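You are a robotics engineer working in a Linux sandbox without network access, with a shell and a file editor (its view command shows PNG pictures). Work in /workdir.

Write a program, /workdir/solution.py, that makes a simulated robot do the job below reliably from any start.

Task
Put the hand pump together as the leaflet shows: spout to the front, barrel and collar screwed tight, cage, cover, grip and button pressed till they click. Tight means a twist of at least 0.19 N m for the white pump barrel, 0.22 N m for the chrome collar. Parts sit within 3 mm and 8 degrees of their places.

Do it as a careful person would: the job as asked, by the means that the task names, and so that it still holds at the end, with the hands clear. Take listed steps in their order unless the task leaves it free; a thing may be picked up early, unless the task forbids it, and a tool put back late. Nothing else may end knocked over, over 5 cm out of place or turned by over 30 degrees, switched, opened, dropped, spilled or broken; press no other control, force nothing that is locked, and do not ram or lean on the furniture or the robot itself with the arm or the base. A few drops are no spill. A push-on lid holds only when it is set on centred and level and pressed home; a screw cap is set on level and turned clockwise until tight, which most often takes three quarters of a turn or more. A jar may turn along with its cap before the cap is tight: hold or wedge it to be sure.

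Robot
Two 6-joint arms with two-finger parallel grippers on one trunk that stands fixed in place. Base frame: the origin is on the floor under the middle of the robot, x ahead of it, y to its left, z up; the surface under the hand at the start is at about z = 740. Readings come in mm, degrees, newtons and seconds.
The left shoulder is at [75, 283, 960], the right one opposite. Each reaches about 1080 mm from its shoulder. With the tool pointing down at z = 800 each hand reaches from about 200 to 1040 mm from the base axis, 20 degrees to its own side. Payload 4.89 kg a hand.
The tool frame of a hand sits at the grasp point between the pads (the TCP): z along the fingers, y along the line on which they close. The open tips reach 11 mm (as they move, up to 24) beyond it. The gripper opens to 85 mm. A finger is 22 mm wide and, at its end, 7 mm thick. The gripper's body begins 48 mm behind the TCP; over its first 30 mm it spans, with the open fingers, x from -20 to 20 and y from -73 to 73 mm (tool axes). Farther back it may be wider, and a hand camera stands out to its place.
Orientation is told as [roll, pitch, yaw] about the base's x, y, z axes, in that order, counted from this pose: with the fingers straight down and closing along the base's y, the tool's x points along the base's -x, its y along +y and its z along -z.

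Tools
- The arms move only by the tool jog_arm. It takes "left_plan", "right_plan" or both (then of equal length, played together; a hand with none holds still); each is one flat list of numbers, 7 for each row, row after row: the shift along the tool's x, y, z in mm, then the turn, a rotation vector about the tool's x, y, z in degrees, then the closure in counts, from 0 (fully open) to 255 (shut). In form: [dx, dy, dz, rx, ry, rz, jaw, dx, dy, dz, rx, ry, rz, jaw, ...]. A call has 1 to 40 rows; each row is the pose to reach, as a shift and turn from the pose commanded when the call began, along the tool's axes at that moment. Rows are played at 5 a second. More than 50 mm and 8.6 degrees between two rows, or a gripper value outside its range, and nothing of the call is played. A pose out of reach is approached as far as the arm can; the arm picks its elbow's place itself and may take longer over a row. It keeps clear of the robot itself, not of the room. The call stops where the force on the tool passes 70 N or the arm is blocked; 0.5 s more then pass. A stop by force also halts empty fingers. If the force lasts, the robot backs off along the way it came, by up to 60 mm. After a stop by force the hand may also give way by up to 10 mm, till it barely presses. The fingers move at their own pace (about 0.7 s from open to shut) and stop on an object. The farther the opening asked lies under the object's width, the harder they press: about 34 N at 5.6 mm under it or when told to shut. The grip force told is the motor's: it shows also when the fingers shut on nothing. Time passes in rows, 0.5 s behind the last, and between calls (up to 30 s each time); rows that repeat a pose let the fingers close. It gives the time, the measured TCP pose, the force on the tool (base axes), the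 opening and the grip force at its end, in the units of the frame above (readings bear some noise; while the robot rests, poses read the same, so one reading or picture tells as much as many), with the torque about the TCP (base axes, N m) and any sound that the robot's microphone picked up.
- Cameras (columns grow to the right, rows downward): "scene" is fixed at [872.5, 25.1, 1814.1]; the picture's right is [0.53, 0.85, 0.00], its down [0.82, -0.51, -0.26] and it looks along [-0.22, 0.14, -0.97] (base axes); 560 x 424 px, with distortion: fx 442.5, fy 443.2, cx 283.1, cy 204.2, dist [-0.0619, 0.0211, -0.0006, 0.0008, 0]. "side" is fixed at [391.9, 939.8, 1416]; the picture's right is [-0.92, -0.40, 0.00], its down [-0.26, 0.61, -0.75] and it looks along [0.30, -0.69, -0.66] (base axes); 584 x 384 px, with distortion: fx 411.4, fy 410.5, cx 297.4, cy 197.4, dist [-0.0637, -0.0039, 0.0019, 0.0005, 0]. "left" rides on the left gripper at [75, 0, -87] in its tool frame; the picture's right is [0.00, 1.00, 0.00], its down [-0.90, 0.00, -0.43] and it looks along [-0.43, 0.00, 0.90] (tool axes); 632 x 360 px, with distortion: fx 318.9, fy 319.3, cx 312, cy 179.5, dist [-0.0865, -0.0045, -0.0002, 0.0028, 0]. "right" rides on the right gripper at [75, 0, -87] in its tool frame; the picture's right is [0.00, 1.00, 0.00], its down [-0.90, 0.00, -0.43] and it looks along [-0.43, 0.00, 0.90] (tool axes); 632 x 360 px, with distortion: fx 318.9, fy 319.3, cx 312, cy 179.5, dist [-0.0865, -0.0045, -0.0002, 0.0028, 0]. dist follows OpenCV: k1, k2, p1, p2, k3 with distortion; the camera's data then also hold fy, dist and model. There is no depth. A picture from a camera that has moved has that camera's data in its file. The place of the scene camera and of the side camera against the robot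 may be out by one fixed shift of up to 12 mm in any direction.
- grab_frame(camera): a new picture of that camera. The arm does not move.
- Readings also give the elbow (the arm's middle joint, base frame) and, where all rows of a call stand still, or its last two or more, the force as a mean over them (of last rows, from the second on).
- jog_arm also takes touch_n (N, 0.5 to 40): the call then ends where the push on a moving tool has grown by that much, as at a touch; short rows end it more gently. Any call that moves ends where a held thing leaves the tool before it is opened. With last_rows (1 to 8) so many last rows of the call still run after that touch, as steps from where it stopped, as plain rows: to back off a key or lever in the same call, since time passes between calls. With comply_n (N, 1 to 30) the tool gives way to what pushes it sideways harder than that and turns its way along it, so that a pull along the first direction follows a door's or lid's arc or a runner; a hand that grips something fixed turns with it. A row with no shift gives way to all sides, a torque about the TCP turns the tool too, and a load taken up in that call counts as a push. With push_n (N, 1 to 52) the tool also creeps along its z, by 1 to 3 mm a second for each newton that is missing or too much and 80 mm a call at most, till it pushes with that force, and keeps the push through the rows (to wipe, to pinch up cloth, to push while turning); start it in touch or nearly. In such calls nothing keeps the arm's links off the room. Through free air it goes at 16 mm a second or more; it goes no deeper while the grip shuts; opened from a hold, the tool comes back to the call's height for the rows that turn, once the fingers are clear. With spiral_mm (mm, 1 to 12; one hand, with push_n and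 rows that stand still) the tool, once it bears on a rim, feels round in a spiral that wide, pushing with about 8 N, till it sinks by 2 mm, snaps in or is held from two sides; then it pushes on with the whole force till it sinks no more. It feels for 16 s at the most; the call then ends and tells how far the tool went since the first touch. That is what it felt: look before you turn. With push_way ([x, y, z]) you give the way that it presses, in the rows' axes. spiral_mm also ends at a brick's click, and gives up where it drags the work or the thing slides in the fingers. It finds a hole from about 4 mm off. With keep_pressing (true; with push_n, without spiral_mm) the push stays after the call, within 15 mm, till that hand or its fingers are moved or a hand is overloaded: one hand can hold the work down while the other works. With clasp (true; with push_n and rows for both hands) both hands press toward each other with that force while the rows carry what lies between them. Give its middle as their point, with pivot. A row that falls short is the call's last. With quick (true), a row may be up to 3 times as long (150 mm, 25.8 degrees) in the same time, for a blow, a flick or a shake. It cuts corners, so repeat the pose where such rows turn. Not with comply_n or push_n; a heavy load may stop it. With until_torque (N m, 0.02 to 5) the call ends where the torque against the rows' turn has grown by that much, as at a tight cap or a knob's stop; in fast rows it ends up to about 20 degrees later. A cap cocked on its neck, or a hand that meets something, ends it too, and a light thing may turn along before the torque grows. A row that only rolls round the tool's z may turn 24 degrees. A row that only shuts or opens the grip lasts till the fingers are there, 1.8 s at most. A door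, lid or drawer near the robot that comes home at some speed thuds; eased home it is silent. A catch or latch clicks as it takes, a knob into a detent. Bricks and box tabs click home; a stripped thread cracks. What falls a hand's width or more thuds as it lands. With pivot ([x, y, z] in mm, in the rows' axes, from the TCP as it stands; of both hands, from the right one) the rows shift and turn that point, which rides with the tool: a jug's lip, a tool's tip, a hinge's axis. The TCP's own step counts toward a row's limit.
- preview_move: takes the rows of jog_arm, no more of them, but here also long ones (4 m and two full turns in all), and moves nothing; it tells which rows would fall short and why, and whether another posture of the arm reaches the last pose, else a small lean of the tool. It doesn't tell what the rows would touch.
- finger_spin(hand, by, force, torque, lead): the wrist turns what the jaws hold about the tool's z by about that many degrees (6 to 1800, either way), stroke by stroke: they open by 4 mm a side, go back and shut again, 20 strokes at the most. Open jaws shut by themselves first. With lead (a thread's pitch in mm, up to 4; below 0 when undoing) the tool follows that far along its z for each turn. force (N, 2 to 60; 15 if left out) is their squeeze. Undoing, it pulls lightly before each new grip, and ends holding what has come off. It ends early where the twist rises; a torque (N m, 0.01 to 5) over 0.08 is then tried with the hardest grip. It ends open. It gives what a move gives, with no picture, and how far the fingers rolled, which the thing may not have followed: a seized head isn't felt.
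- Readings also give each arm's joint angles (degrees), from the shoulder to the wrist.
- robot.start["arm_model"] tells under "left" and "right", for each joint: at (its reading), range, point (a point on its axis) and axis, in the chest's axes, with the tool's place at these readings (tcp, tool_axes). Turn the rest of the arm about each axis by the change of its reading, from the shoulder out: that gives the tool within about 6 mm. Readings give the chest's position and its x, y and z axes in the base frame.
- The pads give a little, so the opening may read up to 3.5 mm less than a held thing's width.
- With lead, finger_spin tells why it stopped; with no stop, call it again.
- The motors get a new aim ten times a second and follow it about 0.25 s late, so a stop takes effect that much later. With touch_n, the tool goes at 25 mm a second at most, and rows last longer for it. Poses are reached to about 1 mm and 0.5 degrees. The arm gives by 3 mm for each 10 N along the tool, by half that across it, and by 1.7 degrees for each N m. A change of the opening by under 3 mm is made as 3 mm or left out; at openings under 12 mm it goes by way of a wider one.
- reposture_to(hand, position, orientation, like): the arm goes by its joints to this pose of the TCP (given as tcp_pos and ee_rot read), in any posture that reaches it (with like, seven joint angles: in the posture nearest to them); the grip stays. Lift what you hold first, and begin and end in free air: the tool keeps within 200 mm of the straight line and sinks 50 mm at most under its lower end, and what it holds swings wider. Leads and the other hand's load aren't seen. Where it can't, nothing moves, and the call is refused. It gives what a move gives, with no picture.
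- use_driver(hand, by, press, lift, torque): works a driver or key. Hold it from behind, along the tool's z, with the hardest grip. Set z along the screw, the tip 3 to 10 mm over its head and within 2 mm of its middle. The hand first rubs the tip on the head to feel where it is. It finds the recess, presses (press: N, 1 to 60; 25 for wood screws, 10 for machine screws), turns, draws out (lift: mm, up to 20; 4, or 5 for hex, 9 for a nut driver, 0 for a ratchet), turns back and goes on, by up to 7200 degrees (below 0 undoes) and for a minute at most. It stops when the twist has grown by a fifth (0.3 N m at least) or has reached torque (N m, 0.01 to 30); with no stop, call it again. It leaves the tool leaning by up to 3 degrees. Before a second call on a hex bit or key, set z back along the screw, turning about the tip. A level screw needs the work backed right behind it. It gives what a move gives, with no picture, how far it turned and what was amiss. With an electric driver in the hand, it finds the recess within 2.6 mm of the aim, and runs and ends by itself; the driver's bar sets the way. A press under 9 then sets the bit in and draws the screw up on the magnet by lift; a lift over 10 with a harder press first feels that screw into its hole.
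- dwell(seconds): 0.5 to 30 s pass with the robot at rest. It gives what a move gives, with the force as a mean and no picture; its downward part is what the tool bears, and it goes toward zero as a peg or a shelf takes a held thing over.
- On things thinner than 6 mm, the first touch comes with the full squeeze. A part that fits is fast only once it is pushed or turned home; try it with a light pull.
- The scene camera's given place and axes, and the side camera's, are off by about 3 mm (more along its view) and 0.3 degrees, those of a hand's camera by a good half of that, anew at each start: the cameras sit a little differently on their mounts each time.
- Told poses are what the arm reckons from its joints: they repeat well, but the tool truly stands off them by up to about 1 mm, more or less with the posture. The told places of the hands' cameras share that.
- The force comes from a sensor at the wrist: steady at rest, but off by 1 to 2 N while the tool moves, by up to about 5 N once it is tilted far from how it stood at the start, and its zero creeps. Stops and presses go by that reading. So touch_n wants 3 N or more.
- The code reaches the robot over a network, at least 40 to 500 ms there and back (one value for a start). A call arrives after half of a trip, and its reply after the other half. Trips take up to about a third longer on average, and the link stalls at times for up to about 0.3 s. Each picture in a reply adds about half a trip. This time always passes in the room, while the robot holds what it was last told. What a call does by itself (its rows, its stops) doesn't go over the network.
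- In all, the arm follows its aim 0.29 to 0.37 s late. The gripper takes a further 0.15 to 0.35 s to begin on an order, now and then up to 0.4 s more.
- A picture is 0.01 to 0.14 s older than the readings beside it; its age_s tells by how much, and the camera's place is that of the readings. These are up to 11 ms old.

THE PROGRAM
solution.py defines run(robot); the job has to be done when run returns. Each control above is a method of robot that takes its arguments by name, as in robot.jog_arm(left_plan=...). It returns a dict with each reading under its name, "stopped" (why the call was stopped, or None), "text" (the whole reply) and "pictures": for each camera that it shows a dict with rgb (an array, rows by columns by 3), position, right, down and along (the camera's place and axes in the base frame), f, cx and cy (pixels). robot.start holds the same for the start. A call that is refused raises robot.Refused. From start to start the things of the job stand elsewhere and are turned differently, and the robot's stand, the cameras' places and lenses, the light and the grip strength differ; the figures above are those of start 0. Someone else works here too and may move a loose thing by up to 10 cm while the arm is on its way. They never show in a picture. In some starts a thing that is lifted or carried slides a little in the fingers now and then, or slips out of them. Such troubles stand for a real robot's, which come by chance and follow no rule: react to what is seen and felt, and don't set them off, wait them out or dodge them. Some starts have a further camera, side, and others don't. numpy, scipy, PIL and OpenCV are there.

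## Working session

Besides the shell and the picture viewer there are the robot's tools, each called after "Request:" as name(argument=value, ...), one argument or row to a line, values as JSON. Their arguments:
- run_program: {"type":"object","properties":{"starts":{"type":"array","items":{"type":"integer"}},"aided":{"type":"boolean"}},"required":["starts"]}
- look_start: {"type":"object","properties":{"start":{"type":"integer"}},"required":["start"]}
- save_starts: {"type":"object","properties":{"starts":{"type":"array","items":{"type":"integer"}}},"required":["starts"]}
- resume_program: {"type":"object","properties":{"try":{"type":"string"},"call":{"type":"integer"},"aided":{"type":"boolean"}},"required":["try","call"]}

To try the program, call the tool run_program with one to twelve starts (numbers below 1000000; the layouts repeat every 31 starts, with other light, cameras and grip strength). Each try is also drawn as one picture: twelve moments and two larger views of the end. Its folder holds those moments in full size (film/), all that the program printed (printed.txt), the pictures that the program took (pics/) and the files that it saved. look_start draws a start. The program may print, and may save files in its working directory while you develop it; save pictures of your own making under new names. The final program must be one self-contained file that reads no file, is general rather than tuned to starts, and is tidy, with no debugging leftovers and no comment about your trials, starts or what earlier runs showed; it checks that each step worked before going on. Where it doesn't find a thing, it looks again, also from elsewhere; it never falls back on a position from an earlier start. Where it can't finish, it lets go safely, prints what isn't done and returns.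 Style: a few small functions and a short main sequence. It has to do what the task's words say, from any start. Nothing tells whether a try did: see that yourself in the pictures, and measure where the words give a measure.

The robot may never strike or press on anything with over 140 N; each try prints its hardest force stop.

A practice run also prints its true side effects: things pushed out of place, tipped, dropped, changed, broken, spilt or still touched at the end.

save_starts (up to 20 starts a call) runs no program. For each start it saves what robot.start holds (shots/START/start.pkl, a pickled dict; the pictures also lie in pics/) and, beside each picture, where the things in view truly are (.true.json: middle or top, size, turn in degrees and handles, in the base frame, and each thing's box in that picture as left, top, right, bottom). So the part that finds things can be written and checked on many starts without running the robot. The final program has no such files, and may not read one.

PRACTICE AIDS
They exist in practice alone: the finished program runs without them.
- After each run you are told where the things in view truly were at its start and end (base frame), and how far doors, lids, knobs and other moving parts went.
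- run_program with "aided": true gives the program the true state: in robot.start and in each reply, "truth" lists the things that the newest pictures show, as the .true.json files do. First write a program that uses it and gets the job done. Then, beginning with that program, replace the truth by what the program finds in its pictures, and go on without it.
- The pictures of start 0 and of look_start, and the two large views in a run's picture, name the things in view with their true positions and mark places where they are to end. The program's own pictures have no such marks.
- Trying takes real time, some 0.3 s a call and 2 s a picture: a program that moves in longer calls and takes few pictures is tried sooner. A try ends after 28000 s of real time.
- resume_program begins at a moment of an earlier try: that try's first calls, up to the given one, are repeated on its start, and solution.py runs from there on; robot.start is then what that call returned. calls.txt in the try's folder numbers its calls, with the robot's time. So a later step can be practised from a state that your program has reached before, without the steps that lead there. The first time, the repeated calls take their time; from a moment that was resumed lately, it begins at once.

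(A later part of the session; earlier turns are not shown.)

Request:
run_program(
  starts=[1,2,3,4,5,6,7,8,9,10,11,12],
  aided=true,
)

```text
start 1: the program ran to its end; ended at 21 s after 21 calls; force stops 0; side effects: none; picture: runs/017_start1/film.png
truly, at the start (base frame, mm): blue valve ball middle [1018.0, -51.0, 748.0], turned 27.0 degrees; black gasket middle [941.0, 131.0, 742.0], turned 91.0 degrees; chrome spout middle [748.0, 523.0, 758.0], turned -47.0 degrees; green outlet valve middle [627.0, 122.0, 749.0], turned 43.0 degrees; orange plunger middle [973.0, -161.0, 797.0], turned 11.0 degrees; grey guide bush middle [706.0, 40.0, 756.0], turned -61.0 degrees; red rod seal middle [833.0, -195.0, 747.0], turned 96.0 degrees; yellow ball cage middle [754.0, -63.0, 759.0], turned -87.0 degrees; white pump barrel middle [686.0, 200.0, 785.0], turned -91.0 degrees; chrome valve cover middle [808.0, -113.0, 759.0], turned 91.0 degrees; chrome collar middle [884.0, 19.0, 765.0], turned -87.0 degrees; black ribbed grip middle [705.0, 325.0, 750.0], turned -136.0 degrees; grey grip button middle [894.0, -61.0, 763.0], turned -87.0 degrees
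truly, at the end (base frame, mm): blue valve ball middle [1018.0, -51.0, 748.0], turned 27.0 degrees; black gasket middle [941.0, 131.0, 742.0], turned 91.0 degrees; chrome spout middle [748.0, 523.0, 758.0], turned -47.0 degrees; green outlet valve middle [627.0, 122.0, 749.0], turned 43.0 degrees; orange plunger middle [973.0, -161.0, 797.0], turned 11.0 degrees; grey guide bush middle [706.0, 40.0, 756.0], turned -61.0 degrees; red rod seal middle [833.0, -195.0, 747.0], turned 96.0 degrees; yellow ball cage middle [754.0, -63.0, 759.0], turned -87.0 degrees; white pump barrel middle [686.0, 200.0, 785.0], turned -91.0 degrees; chrome valve cover middle [808.0, -113.0, 759.0], turned 91.0 degrees; chrome collar middle [884.0, 19.0, 765.0], turned -87.0 degrees; black ribbed grip middle [705.0, 325.0, 750.0], turned -136.0 degrees; grey grip button middle [894.0, -61.0, 763.0], turned -87.0 degrees; hand pump leaflet middle [949.0, 411.0, 873.0], turned -90.0 degrees; small draining board middle [858.0, -58.0, 750.0], turned -87.0 degrees

start 2: the program ran to its end; ended at 26 s after 21 calls; force stops 0; side effects: none; picture: runs/017_start2/film.png
truly, at the start (base frame, mm): blue valve ball middle [618.0, 74.0, 748.0], turned -35.0 degrees; black gasket middle [951.0, -156.0, 746.0], turned -116.0 degrees; chrome spout middle [747.0, 398.0, 758.0], turned -102.0 degrees; green outlet valve middle [815.0, -274.0, 757.0], turned 136.0 degrees; orange plunger middle [924.0, 71.0, 789.0], turned 155.0 degrees; grey guide bush middle [866.0, 73.0, 748.0], turned -72.0 degrees; red rod seal middle [893.0, -41.0, 750.0], turned 83.0 degrees; yellow ball cage middle [671.0, -168.0, 759.0], turned -87.0 degrees; white pump barrel middle [656.0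, 183.0, 785.0], turned -120.0 degrees; chrome valve cover middle [725.0, -213.0, 759.0], turned -163.0 degrees; chrome collar middle [802.0, -87.0, 765.0], turned -87.0 degrees; black ribbed grip middle [741.0, 229.0, 750.0], turned -179.0 degrees; grey grip button middle [811.0, -166.0, 763.0], turned -87.0 degrees; small draining board middle [776.0, -163.0, 750.0], turned -87.0 degrees
truly, at the end (base frame, mm): blue valve ball middle [618.0, 74.0, 748.0], turned -35.0 degrees; black gasket middle [951.0, -156.0, 746.0], turned -116.0 degrees; chrome spout middle [747.0, 398.0, 758.0], turned -102.0 degrees; green outlet valve middle [815.0, -274.0, 757.0], turned 136.0 degrees; orange plunger middle [924.0, 71.0, 789.0], turned 155.0 degrees; grey guide bush middle [866.0, 73.0, 748.0], turned -72.0 degrees; red rod seal middle [893.0, -41.0, 750.0], turned 83.0 degrees; yellow ball cage middle [671.0, -168.0, 759.0], turned -87.0 degrees; white pump barrel middle [656.0, 183.0, 785.0], turned -120.0 degrees; chrome valve cover middle [725.0, -213.0, 759.0], turned -163.0 degrees; chrome collar middle [802.0, -87.0, 765.0], turned -87.0 degrees; black ribbed grip middle [741.0, 229.0, 750.0], turned -179.0 degrees; grey grip button middle [811.0, -166.0, 763.0], turned -87.0 degrees; hand pump leaflet middle [937.0, 336.0, 873.0], turned -91.0 degrees; small draining board middle [776.0, -163.0, 750.0], turned -87.0 degrees

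start 3: the program ran to its end; ended at 25 s after 21 calls; force stops 0; side effects: none; picture: runs/017_start3/film.png
truly, at the start (base frame, mm): blue valve ball middle [688.0, 325.0, 748.0], turned -30.0 degrees; black gasket middle [740.0, 249.0, 742.0], turned 96.0 degrees; chrome spout middle [732.0, 482.0, 758.0], turned -104.0 degrees; green outlet valve middle [935.0, -27.0, 757.0], turned -166.0 degrees; orange plunger middle [915.0, -118.0, 797.0], turned 53.0 degrees; grey guide bush middle [677.0, 26.0, 748.0], turned -36.0 degrees; red rod seal middle [717.0, -104.0, 750.0], turned -172.0 degrees; yellow ball cage middle [769.0, -15.0, 759.0], turned -67.0 degrees; white pump barrel middle [824.0, 370.0, 785.0], turned -92.0 degrees; chrome valve cover middle [826.0, -202.0, 751.0], turned 162.0 degrees; chrome collar middle [895.0, 44.0, 765.0], turned -94.0 degrees; black ribbed grip middle [733.0, 387.0, 750.0], turned -83.0 degrees; grey grip button middle [894.0, -36.0, 763.0], turned -94.0 degrees; small draining board middle [860.0, -29.0, 750.0], turned -94.0 degrees
truly, at the end (base frame, mm): blue valve ball middle [688.0, 325.0, 748.0], turned -30.0 degrees; black gasket middle [740.0, 249.0, 742.0], turned 96.0 degrees; chrome spout middle [732.0, 482.0, 758.0], turned -104.0 degrees; green outlet valve middle [935.0, -27.0, 757.0], turned -166.0 degrees; orange plunger middle [915.0, -118.0, 797.0], turned 53.0 degrees; grey guide bush middle [677.0, 26.0, 748.0], turned -36.0 degrees; red rod seal middle [717.0, -104.0, 750.0], turned -172.0 degrees; yellow ball cage middle [769.0, -15.0, 759.0], turned -67.0 degrees; white pump barrel middle [824.0, 370.0, 785.0], turned -92.0 degrees; chrome valve cover middle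 [826.0, -202.0, 751.0], turned 162.0 degrees; chrome collar middle [895.0, 44.0, 765.0], turned -94.0 degrees; black ribbed grip middle [733.0, 387.0, 750.0], turned -83.0 degrees; grey grip button middle [894.0, -36.0, 763.0], turned -94.0 degrees; hand pump leaflet middle [976.0, 418.0, 873.0], turned -87.0 degrees; small draining board middle [860.0, -29.0, 750.0], turned -94.0 degrees

start 4: the program ran to its end; ended at 22 s after 21 calls; force stops 0; side effects: none; picture: runs/017_start4/film.png
truly, at the start (base frame, mm): blue valve ball middle [964.0, -41.0, 748.0], turned 155.0 degrees; black gasket middle [873.0, 120.0, 758.0], turned -115.0 degrees; chrome spout middle [792.0, 621.0, 758.0], turned -14.0 degrees; green outlet valve middle [714.0, 216.0, 749.0], turned -88.0 degrees; orange plunger middle [907.0, 206.0, 789.0], turned -163.0 degrees; grey guide bush middle [982.0, 135.0, 748.0], turned -98.0 degrees; red rod seal middle [874.0, 2.0, 750.0], turned 136.0 degrees; yellow ball cage middle [664.0, 25.0, 759.0], turned -88.0 degrees; white pump barrel middle [764.0, 434.0, 767.0], turned 93.0 degrees; chrome valve cover middle [737.0, -53.0, 759.0], turned -88.0 degrees; chrome collar middle [796.0, 105.0, 765.0], turned -88.0 degrees; black ribbed grip middle [656.0, 432.0, 750.0], turned -89.0 degrees; grey grip button middle [805.0, 42.0, 761.0], turned 22.0 degrees; small draining board middle [769.0, 29.0, 750.0], turned -88.0 degrees; hand pump leaflet middle [947.0, 467.0, 873.0], turned -90.0 degrees
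truly, at the end (base frame, mm): blue valve ball middle [964.0, -41.0, 748.0], turned 155.0 degrees; black gasket middle [873.0, 120.0, 758.0], turned -115.0 degrees; chrome spout middle [792.0, 621.0, 758.0], turned -14.0 degrees; green outlet valve middle [714.0, 216.0, 749.0], turned -88.0 degrees; orange plunger middle [907.0, 206.0, 789.0], turned -163.0 degrees; grey guide bush middle [982.0, 135.0, 748.0], turned -98.0 degrees; red rod seal middle [874.0, 2.0, 750.0], turned 136.0 degrees; yellow ball cage middle [664.0, 25.0, 759.0], turned -88.0 degrees; white pump barrel middle [764.0, 434.0, 767.0], turned 93.0 degrees; chrome valve cover middle [737.0, -53.0, 759.0], turned -88.0 degrees; chrome collar middle [796.0, 105.0, 765.0], turned -88.0 degrees; black ribbed grip middle [656.0, 432.0, 750.0], turned -89.0 degrees; grey grip button middle [805.0, 42.0, 761.0], turned 22.0 degrees; hand pump leaflet middle [947.0, 467.0, 873.0], turned -90.0 degrees; small draining board middle [769.0, 29.0, 750.0], turned -88.0 degrees

start 5: the program ran to its end; ended at 24 s after 21 calls; force stops 0; side effects: none; picture: runs/017_start5/film.png
truly, at the start (base frame, mm): blue valve ball middle [617.0, -69.0, 756.0], turned -112.0 degrees; black gasket middle [842.0, 170.0, 742.0], turned -69.0 degrees; chrome spout middle [653.0, 566.0, 758.0], turned 99.0 degrees; green outlet valve middle [939.0, -1.0, 749.0], turned 104.0 degrees; orange plunger middle [562.0, -111.0, 789.0], turned 49.0 degrees; grey guide bush middle [637.0, 257.0, 748.0], turned -172.0 degrees; red rod seal middle [900.0, -154.0, 742.0], turned 127.0 degrees; yellow ball cage middle [639.0, -5.0, 759.0], turned -90.0 degrees; white pump barrel middle [723.0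, 383.0, 767.0], turned 107.0 degrees; chrome valve cover middle [722.0, -46.0, 759.0], turned 18.0 degrees; chrome collar middle [783.0, 86.0, 765.0], turned -50.0 degrees; black ribbed grip middle [620.0, 418.0, 750.0], turned -129.0 degrees; grey grip button middle [779.0, -10.0, 763.0], turned -90.0 degrees; small draining board middle [744.0, -5.0, 750.0], turned -90.0 degrees
truly, at the end (base frame, mm): blue valve ball middle [617.0, -69.0, 756.0], turned -112.0 degrees; black gasket middle [842.0, 170.0, 742.0], turned -69.0 degrees; chrome spout middle [653.0, 566.0, 758.0], turned 99.0 degrees; green outlet valve middle [939.0, -1.0, 749.0], turned 104.0 degrees; orange plunger middle [562.0, -111.0, 789.0], turned 49.0 degrees; grey guide bush middle [637.0, 257.0, 748.0], turned -172.0 degrees; red rod seal middle [900.0, -154.0, 742.0], turned 127.0 degrees; yellow ball cage middle [639.0, -5.0, 759.0], turned -90.0 degrees; white pump barrel middle [723.0, 383.0, 767.0], turned 107.0 degrees; chrome valve cover middle [722.0, -46.0, 759.0], turned 18.0 degrees; chrome collar middle [783.0, 86.0, 765.0], turned -50.0 degrees; black ribbed grip middle [620.0, 418.0, 750.0], turned -129.0 degrees; grey grip button middle [779.0, -10.0, 763.0], turned -90.0 degrees; hand pump leaflet middle [884.0, 492.0, 873.0], turned -88.0 degrees; small draining board middle [744.0, -5.0, 750.0], turned -90.0 degrees

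start 6: the program ran to its end; ended at 26 s after 21 calls; force stops 0; side effects: none; picture: runs/017_start6/film.png
truly, at the start (base frame, mm): blue valve ball middle [721.0, 316.0, 748.0], turned 54.0 degrees; black gasket middle [716.0, 73.0, 748.0], turned -13.0 degrees; chrome spout middle [726.0, 515.0, 758.0], turned -97.0 degrees; green outlet valve middle [944.0, 141.0, 749.0], turned -155.0 degrees; orange plunger middle [1028.0, -132.0, 789.0], turned 165.0 degrees; grey guide bush middle [741.0, 159.0, 748.0], turned 157.0 degrees; red rod seal middle [861.0, -118.0, 750.0], turned -40.0 degrees; yellow ball cage middle [723.0, -61.0, 759.0], turned -92.0 degrees; white pump barrel middle [817.0, 291.0, 767.0], turned 10.0 degrees; chrome valve cover middle [775.0, -160.0, 759.0], turned -165.0 degrees; chrome collar middle [860.0, 9.0, 765.0], turned -92.0 degrees; black ribbed grip middle [702.0, 429.0, 750.0], turned -116.0 degrees; grey grip button middle [862.0, -71.0, 763.0], turned -92.0 degrees
truly, at the end (base frame, mm): blue valve ball middle [721.0, 316.0, 748.0], turned 54.0 degrees; black gasket middle [716.0, 73.0, 748.0], turned -13.0 degrees; chrome spout middle [726.0, 515.0, 758.0], turned -97.0 degrees; green outlet valve middle [944.0, 141.0, 749.0], turned -155.0 degrees; orange plunger middle [1028.0, -132.0, 789.0], turned 165.0 degrees; grey guide bush middle [741.0, 159.0, 748.0], turned 157.0 degrees; red rod seal middle [861.0, -118.0, 750.0], turned -40.0 degrees; yellow ball cage middle [723.0, -61.0, 759.0], turned -92.0 degrees; white pump barrel middle [817.0, 291.0, 767.0], turned 10.0 degrees; chrome valve cover middle [775.0, -160.0, 759.0], turned -165.0 degrees; chrome collar middle [860.0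, 9.0, 765.0], turned -92.0 degrees; black ribbed grip middle [702.0, 429.0, 750.0], turned -116.0 degrees; grey grip button middle [862.0, -71.0, 763.0], turned -92.0 degrees; hand pump leaflet middle [988.0, 420.0, 873.0], turned -90.0 degrees; small draining board middle [827.0, -65.0, 750.0], turned -92.0 degrees

start 7: the program ran to its end; ended at 24 s after 21 calls; force stops 0; side effects: none; picture: runs/017_start7/film.png
truly, at the start (base frame, mm): blue valve ball middle [832.0, -264.0, 756.0], turned 101.0 degrees; black gasket middle [890.0, 7.0, 742.0], turned -83.0 degrees; chrome spout middle [655.0, 388.0, 758.0], turned -77.0 degrees; green outlet valve middle [735.0, -252.0, 757.0], turned 148.0 degrees; orange plunger middle [911.0, -163.0, 789.0], turned 41.0 degrees; grey guide bush middle [605.0, -266.0, 756.0], turned 84.0 degrees; red rod seal middle [657.0, -6.0, 742.0], turned -42.0 degrees; yellow ball cage middle [600.0, -181.0, 759.0], turned -45.0 degrees; white pump barrel middle [668.0, 193.0, 785.0], turned -83.0 degrees; chrome valve cover middle [671.0, -211.0, 759.0], turned 37.0 degrees; chrome collar middle [738.0, -105.0, 765.0], turned 96.0 degrees; black ribbed grip middle [642.0, 294.0, 750.0], turned -134.0 degrees; grey grip button middle [749.0, -164.0, 763.0], turned -90.0 degrees; small draining board middle [714.0, -159.0, 750.0], turned -90.0 degrees; hand pump leaflet middle [878.0, 330.0, 873.0], turned -86.0 degrees
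truly, at the end (base frame, mm): blue valve ball middle [832.0, -264.0, 756.0], turned 101.0 degrees; black gasket middle [890.0, 7.0, 742.0], turned -83.0 degrees; chrome spout middle [655.0, 388.0, 758.0], turned -77.0 degrees; green outlet valve middle [735.0, -252.0, 757.0], turned 148.0 degrees; orange plunger middle [911.0, -163.0, 789.0], turned 41.0 degrees; grey guide bush middle [605.0, -266.0, 756.0], turned 84.0 degrees; red rod seal middle [657.0, -6.0, 742.0], turned -42.0 degrees; yellow ball cage middle [600.0, -181.0, 759.0], turned -45.0 degrees; white pump barrel middle [668.0, 193.0, 785.0], turned -83.0 degrees; chrome valve cover middle [671.0, -211.0, 759.0], turned 37.0 degrees; chrome collar middle [738.0, -105.0, 765.0], turned 96.0 degrees; black ribbed grip middle [642.0, 294.0, 750.0], turned -134.0 degrees; grey grip button middle [749.0, -164.0, 763.0], turned -90.0 degrees; hand pump leaflet middle [878.0, 330.0, 873.0], turned -86.0 degrees; small draining board middle [714.0, -159.0, 750.0], turned -90.0 degrees

start 8: the program ran to its end; ended at 22 s after 21 calls; force stops 0; side effects: none; picture: runs/017_start8/film.png
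truly, at the start (base frame, mm): blue valve ball middle [562.0, 364.0, 748.0], turned 91.0 degrees; black gasket middle [603.0, 150.0, 742.0], turned -16.0 degrees; chrome spout middle [723.0, 587.0, 758.0], turned -176.0 degrees; green outlet valve middle [920.0, 67.0, 749.0], turned -168.0 degrees; orange plunger middle [578.0, 67.0, 789.0], turned 22.0 degrees; grey guide bush middle [880.0, 187.0, 748.0], turned -36.0 degrees; red rod seal middle [934.0, 20.0, 742.0], turned -71.0 degrees; yellow ball cage middle [639.0, -5.0, 759.0], turned -90.0 degrees; white pump barrel middle [702.0, 359.0, 767.0], turned -151.0 degrees; chrome valve cover middle [713.0, -156.0, 751.0], turned -166.0 degrees; chrome collar middle [774.0, 70.0, 765.0], turned -90.0 degrees; black ribbed grip middle [671.0, 445.0, 750.0], turned -86.0 degrees; grey grip button middle [779.0, -10.0, 763.0], turned -90.0 degrees; small draining board middle [744.0, -5.0, 750.0], turned -90.0 degrees; hand pump leaflet middle [889.0, 489.0, 873.0], turned -91.0 degrees
truly, at the end (base frame, mm): blue valve ball middle [562.0, 364.0, 748.0], turned 91.0 degrees; black gasket middle [603.0, 150.0, 742.0], turned -16.0 degrees; chrome spout middle [723.0, 587.0, 758.0], turned -176.0 degrees; green outlet valve middle [920.0, 67.0, 749.0], turned -168.0 degrees; orange plunger middle [578.0, 67.0, 789.0], turned 22.0 degrees; grey guide bush middle [880.0, 187.0, 748.0], turned -36.0 degrees; red rod seal middle [934.0, 20.0, 742.0], turned -71.0 degrees; yellow ball cage middle [639.0, -5.0, 759.0], turned -90.0 degrees; white pump barrel middle [702.0, 359.0, 767.0], turned -151.0 degrees; chrome valve cover middle [713.0, -156.0, 751.0], turned -166.0 degrees; chrome collar middle [774.0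, 70.0, 765.0], turned -90.0 degrees; black ribbed grip middle [671.0, 445.0, 750.0], turned -86.0 degrees; grey grip button middle [779.0, -10.0, 763.0], turned -90.0 degrees; hand pump leaflet middle [889.0, 489.0, 873.0], turned -91.0 degrees; small draining board middle [744.0, -5.0, 750.0], turned -90.0 degrees

start 9: the program ran to its end; ended at 24 s after 21 calls; force stops 0; side effects: none; picture: runs/017_start9/film.png
truly, at the start (base frame, mm): blue valve ball middle [621.0, 207.0, 748.0], turned -108.0 degrees; black gasket middle [986.0, -140.0, 742.0], turned 33.0 degrees; chrome spout middle [729.0, 502.0, 758.0], turned -86.0 degrees; green outlet valve middle [700.0, -204.0, 749.0], turned -90.0 degrees; orange plunger middle [721.0, 151.0, 750.0], turned 22.0 degrees; grey guide bush middle [627.0, -53.0, 748.0], turned 20.0 degrees; red rod seal middle [835.0, -98.0, 750.0], turned 90.0 degrees; yellow ball cage middle [718.0, -29.0, 759.0], turned 7.0 degrees; white pump barrel middle [698.0, 236.0, 785.0], turned -115.0 degrees; chrome valve cover middle [754.0, -198.0, 752.0], turned 175.0 degrees; chrome collar middle [833.0, 26.0, 765.0], turned -91.0 degrees; black ribbed grip middle [756.0, 374.0, 750.0], turned -102.0 degrees; grey grip button middle [822.0, -49.0, 763.0], turned -31.0 degrees; small draining board middle [801.0, -48.0, 750.0], turned -91.0 degrees
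truly, at the end (base frame, mm): blue valve ball middle [621.0, 207.0, 748.0], turned -108.0 degrees; black gasket middle [986.0, -140.0, 742.0], turned 33.0 degrees; chrome spout middle [729.0, 502.0, 758.0], turned -86.0 degrees; green outlet valve middle [700.0, -204.0, 749.0], turned -90.0 degrees; orange plunger middle [721.0, 151.0, 750.0], turned 22.0 degrees; grey guide bush middle [627.0, -53.0, 748.0], turned 20.0 degrees; red rod seal middle [835.0, -98.0, 750.0], turned 90.0 degrees; yellow ball cage middle [718.0, -29.0, 759.0], turned 7.0 degrees; white pump barrel middle [698.0, 236.0, 785.0], turned -115.0 degrees; chrome valve cover middle [754.0, -198.0, 752.0], turned 175.0 degrees; chrome collar middle [833.0, 26.0, 765.0], turned -91.0 degrees; black ribbed grip middle [756.0, 374.0, 750.0], turned -102.0 degrees; grey grip button middle [822.0, -49.0, 763.0], turned -31.0 degrees; hand pump leaflet middle [938.0, 420.0, 873.0], turned -90.0 degrees; small draining board middle [801.0, -48.0, 750.0], turned -91.0 degrees

start 10: the program ran to its end; ended at 34 s after 21 calls; force stops 0; side effects: none; picture: runs/017_start10/film.png
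truly, at the start (base frame, mm): blue valve ball middle [568.0, -115.0, 748.0], turned 170.0 degrees; black gasket middle [922.0, 22.0, 742.0], turned -88.0 degrees; chrome spout middle [642.0, 398.0, 758.0], turned -159.0 degrees; green outlet valve middle [609.0, 41.0, 749.0], turned 24.0 degrees; orange plunger middle [806.0, -193.0, 797.0], turned 36.0 degrees; grey guide bush middle [651.0, -300.0, 748.0], turned -152.0 degrees; red rod seal middle [689.0, 55.0, 742.0], turned -65.0 degrees; yellow ball cage middle [650.0, -138.0, 759.0], turned -89.0 degrees; white pump barrel middle [712.0, 263.0, 767.0], turned 125.0 degrees; chrome valve cover middle [725.0, -160.0, 759.0], turned 128.0 degrees; chrome collar middle [791.0, -41.0, 765.0], turned 172.0 degrees; black ribbed grip middle [618.0, 276.0, 750.0], turned -89.0 degrees; grey grip button middle [790.0, -140.0, 763.0], turned -89.0 degrees; small draining board middle [755.0, -136.0, 750.0], turned -89.0 degrees
truly, at the end (base frame, mm): blue valve ball middle [568.0, -115.0, 748.0], turned 170.0 degrees; black gasket middle [922.0, 22.0, 742.0], turned -88.0 degrees; chrome spout middle [642.0, 398.0, 758.0], turned -159.0 degrees; green outlet valve middle [609.0, 41.0, 749.0], turned 24.0 degrees; orange plunger middle [806.0, -193.0, 797.0], turned 36.0 degrees; grey guide bush middle [651.0, -300.0, 748.0], turned -152.0 degrees; red rod seal middle [689.0, 55.0, 742.0], turned -65.0 degrees; yellow ball cage middle [650.0, -138.0, 759.0], turned -89.0 degrees; white pump barrel middle [712.0, 263.0, 767.0], turned 125.0 degrees; chrome valve cover middle [725.0, -160.0, 759.0], turned 128.0 degrees; chrome collar middle [791.0, -41.0, 765.0], turned 172.0 degrees; black ribbed grip middle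 [618.0, 276.0, 750.0], turned -89.0 degrees; grey grip button middle [790.0, -140.0, 763.0], turned -89.0 degrees; hand pump leaflet middle [890.0, 312.0, 873.0], turned -90.0 degrees

start 11: the program ran to its end; ended at 26 s after 21 calls; force stops 0; side effects: none; picture: runs/017_start11/film.png
truly, at the start (base frame, mm): blue valve ball middle [916.0, 128.0, 748.0], turned 121.0 degrees; black gasket middle [945.0, -158.0, 748.0], turned -103.0 degrees; chrome spout middle [719.0, 433.0, 758.0], turned -114.0 degrees; green outlet valve middle [728.0, -91.0, 757.0], turned 72.0 degrees; orange plunger middle [924.0, -79.0, 797.0], turned 174.0 degrees; grey guide bush middle [678.0, 121.0, 748.0], turned 109.0 degrees; red rod seal middle [967.0, 58.0, 742.0], turned -32.0 degrees; yellow ball cage middle [679.0, -113.0, 759.0], turned -90.0 degrees; white pump barrel middle [756.0, 268.0, 767.0], turned -132.0 degrees; chrome valve cover middle [766.0, -160.0, 759.0], turned 94.0 degrees; chrome collar middle [814.0, -37.0, 765.0], turned -90.0 degrees; black ribbed grip middle [650.0, 304.0, 750.0], turned -90.0 degrees; grey grip button middle [819.0, -117.0, 763.0], turned -90.0 degrees; small draining board middle [784.0, -113.0, 750.0], turned -90.0 degrees; hand pump leaflet middle [929.0, 370.0, 873.0], turned -89.0 degrees
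truly, at the end (base frame, mm): blue valve ball middle [916.0, 128.0, 748.0], turned 121.0 degrees; black gasket middle [945.0, -158.0, 748.0], turned -103.0 degrees; chrome spout middle [719.0, 433.0, 758.0], turned -114.0 degrees; green outlet valve middle [728.0, -91.0, 757.0], turned 72.0 degrees; orange plunger middle [924.0, -79.0, 797.0], turned 174.0 degrees; grey guide bush middle [678.0, 121.0, 748.0], turned 109.0 degrees; red rod seal middle [967.0, 58.0, 742.0], turned -32.0 degrees; yellow ball cage middle [679.0, -113.0, 759.0], turned -90.0 degrees; white pump barrel middle [756.0, 268.0, 767.0], turned -132.0 degrees; chrome valve cover middle [766.0, -160.0, 759.0], turned 94.0 degrees; chrome collar middle [814.0, -37.0, 765.0], turned -90.0 degrees; black ribbed grip middle [650.0, 304.0, 750.0], turned -90.0 degrees; grey grip button middle [819.0, -117.0, 763.0], turned -90.0 degrees; hand pump leaflet middle [929.0, 370.0, 873.0], turned -89.0 degrees

start 12: the program ran to its end; ended at 27 s after 21 calls; force stops 0; side effects: none; picture: runs/017_start12/film.png
truly, at the start (base frame, mm): blue valve ball middle [682.0, -208.0, 756.0], turned -176.0 degrees; black gasket middle [886.0, -81.0, 754.0], turned -147.0 degrees; chrome spout middle [713.0, 417.0, 758.0], turned -38.0 degrees; green outlet valve middle [624.0, -73.0, 757.0], turned 65.0 degrees; orange plunger middle [997.0, -92.0, 789.0], turned -69.0 degrees; grey guide bush middle [877.0, 124.0, 748.0], turned -164.0 degrees; red rod seal middle [797.0, 38.0, 747.0], turned -73.0 degrees; yellow ball cage middle [664.0, -92.0, 759.0], turned -92.0 degrees; white pump barrel middle [665.0, 231.0, 785.0], turned -90.0 degrees; chrome valve cover middle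 [731.0, -174.0, 759.0], turned -92.0 degrees; chrome collar middle [801.0, -21.0, 765.0], turned -92.0 degrees; black ribbed grip middle [736.0, 286.0, 750.0], turned 88.0 degrees; grey grip button middle [804.0, -101.0, 763.0], turned -92.0 degrees; small draining board middle [769.0, -95.0, 750.0], turned -92.0 degrees; hand pump leaflet middle [938.0, 370.0, 873.0], turned -90.0 degrees
truly, at the end (base frame, mm): blue valve ball middle [682.0, -208.0, 756.0], turned -176.0 degrees; black gasket middle [886.0, -81.0, 754.0], turned -147.0 degrees; chrome spout middle [713.0, 417.0, 758.0], turned -38.0 degrees; green outlet valve middle [624.0, -73.0, 757.0], turned 65.0 degrees; orange plunger middle [997.0, -92.0, 789.0], turned -69.0 degrees; grey guide bush middle [877.0, 124.0, 748.0], turned -164.0 degrees; red rod seal middle [797.0, 38.0, 747.0], turned -73.0 degrees; yellow ball cage middle [664.0, -92.0, 759.0], turned -92.0 degrees; white pump barrel middle [665.0, 231.0, 785.0], turned -90.0 degrees; chrome valve cover middle [731.0, -174.0, 759.0], turned -92.0 degrees; chrome collar middle [801.0, -21.0, 765.0], turned -92.0 degrees; black ribbed grip middle [736.0, 286.0, 750.0], turned 88.0 degrees; grey grip button middle [804.0, -101.0, 763.0], turned -92.0 degrees; hand pump leaflet middle [938.0, 370.0, 873.0], turned -90.0 degrees; small draining board middle [769.0, -95.0, 750.0], turned -92.0 degrees
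```

```bash
ls /workdir/runs
```

```text
003_start0
004_start0
005_start0
006_start0
007_start0
008_start0
009_start0
010_start0
011_start0
012_start0
013_start0
014_start0
015_start0
016_start0
017_start1
017_start10
017_start11
017_start12
017_start2
017_start3
017_start4
017_start5
017_start6
017_start7
017_start8
017_start9
```

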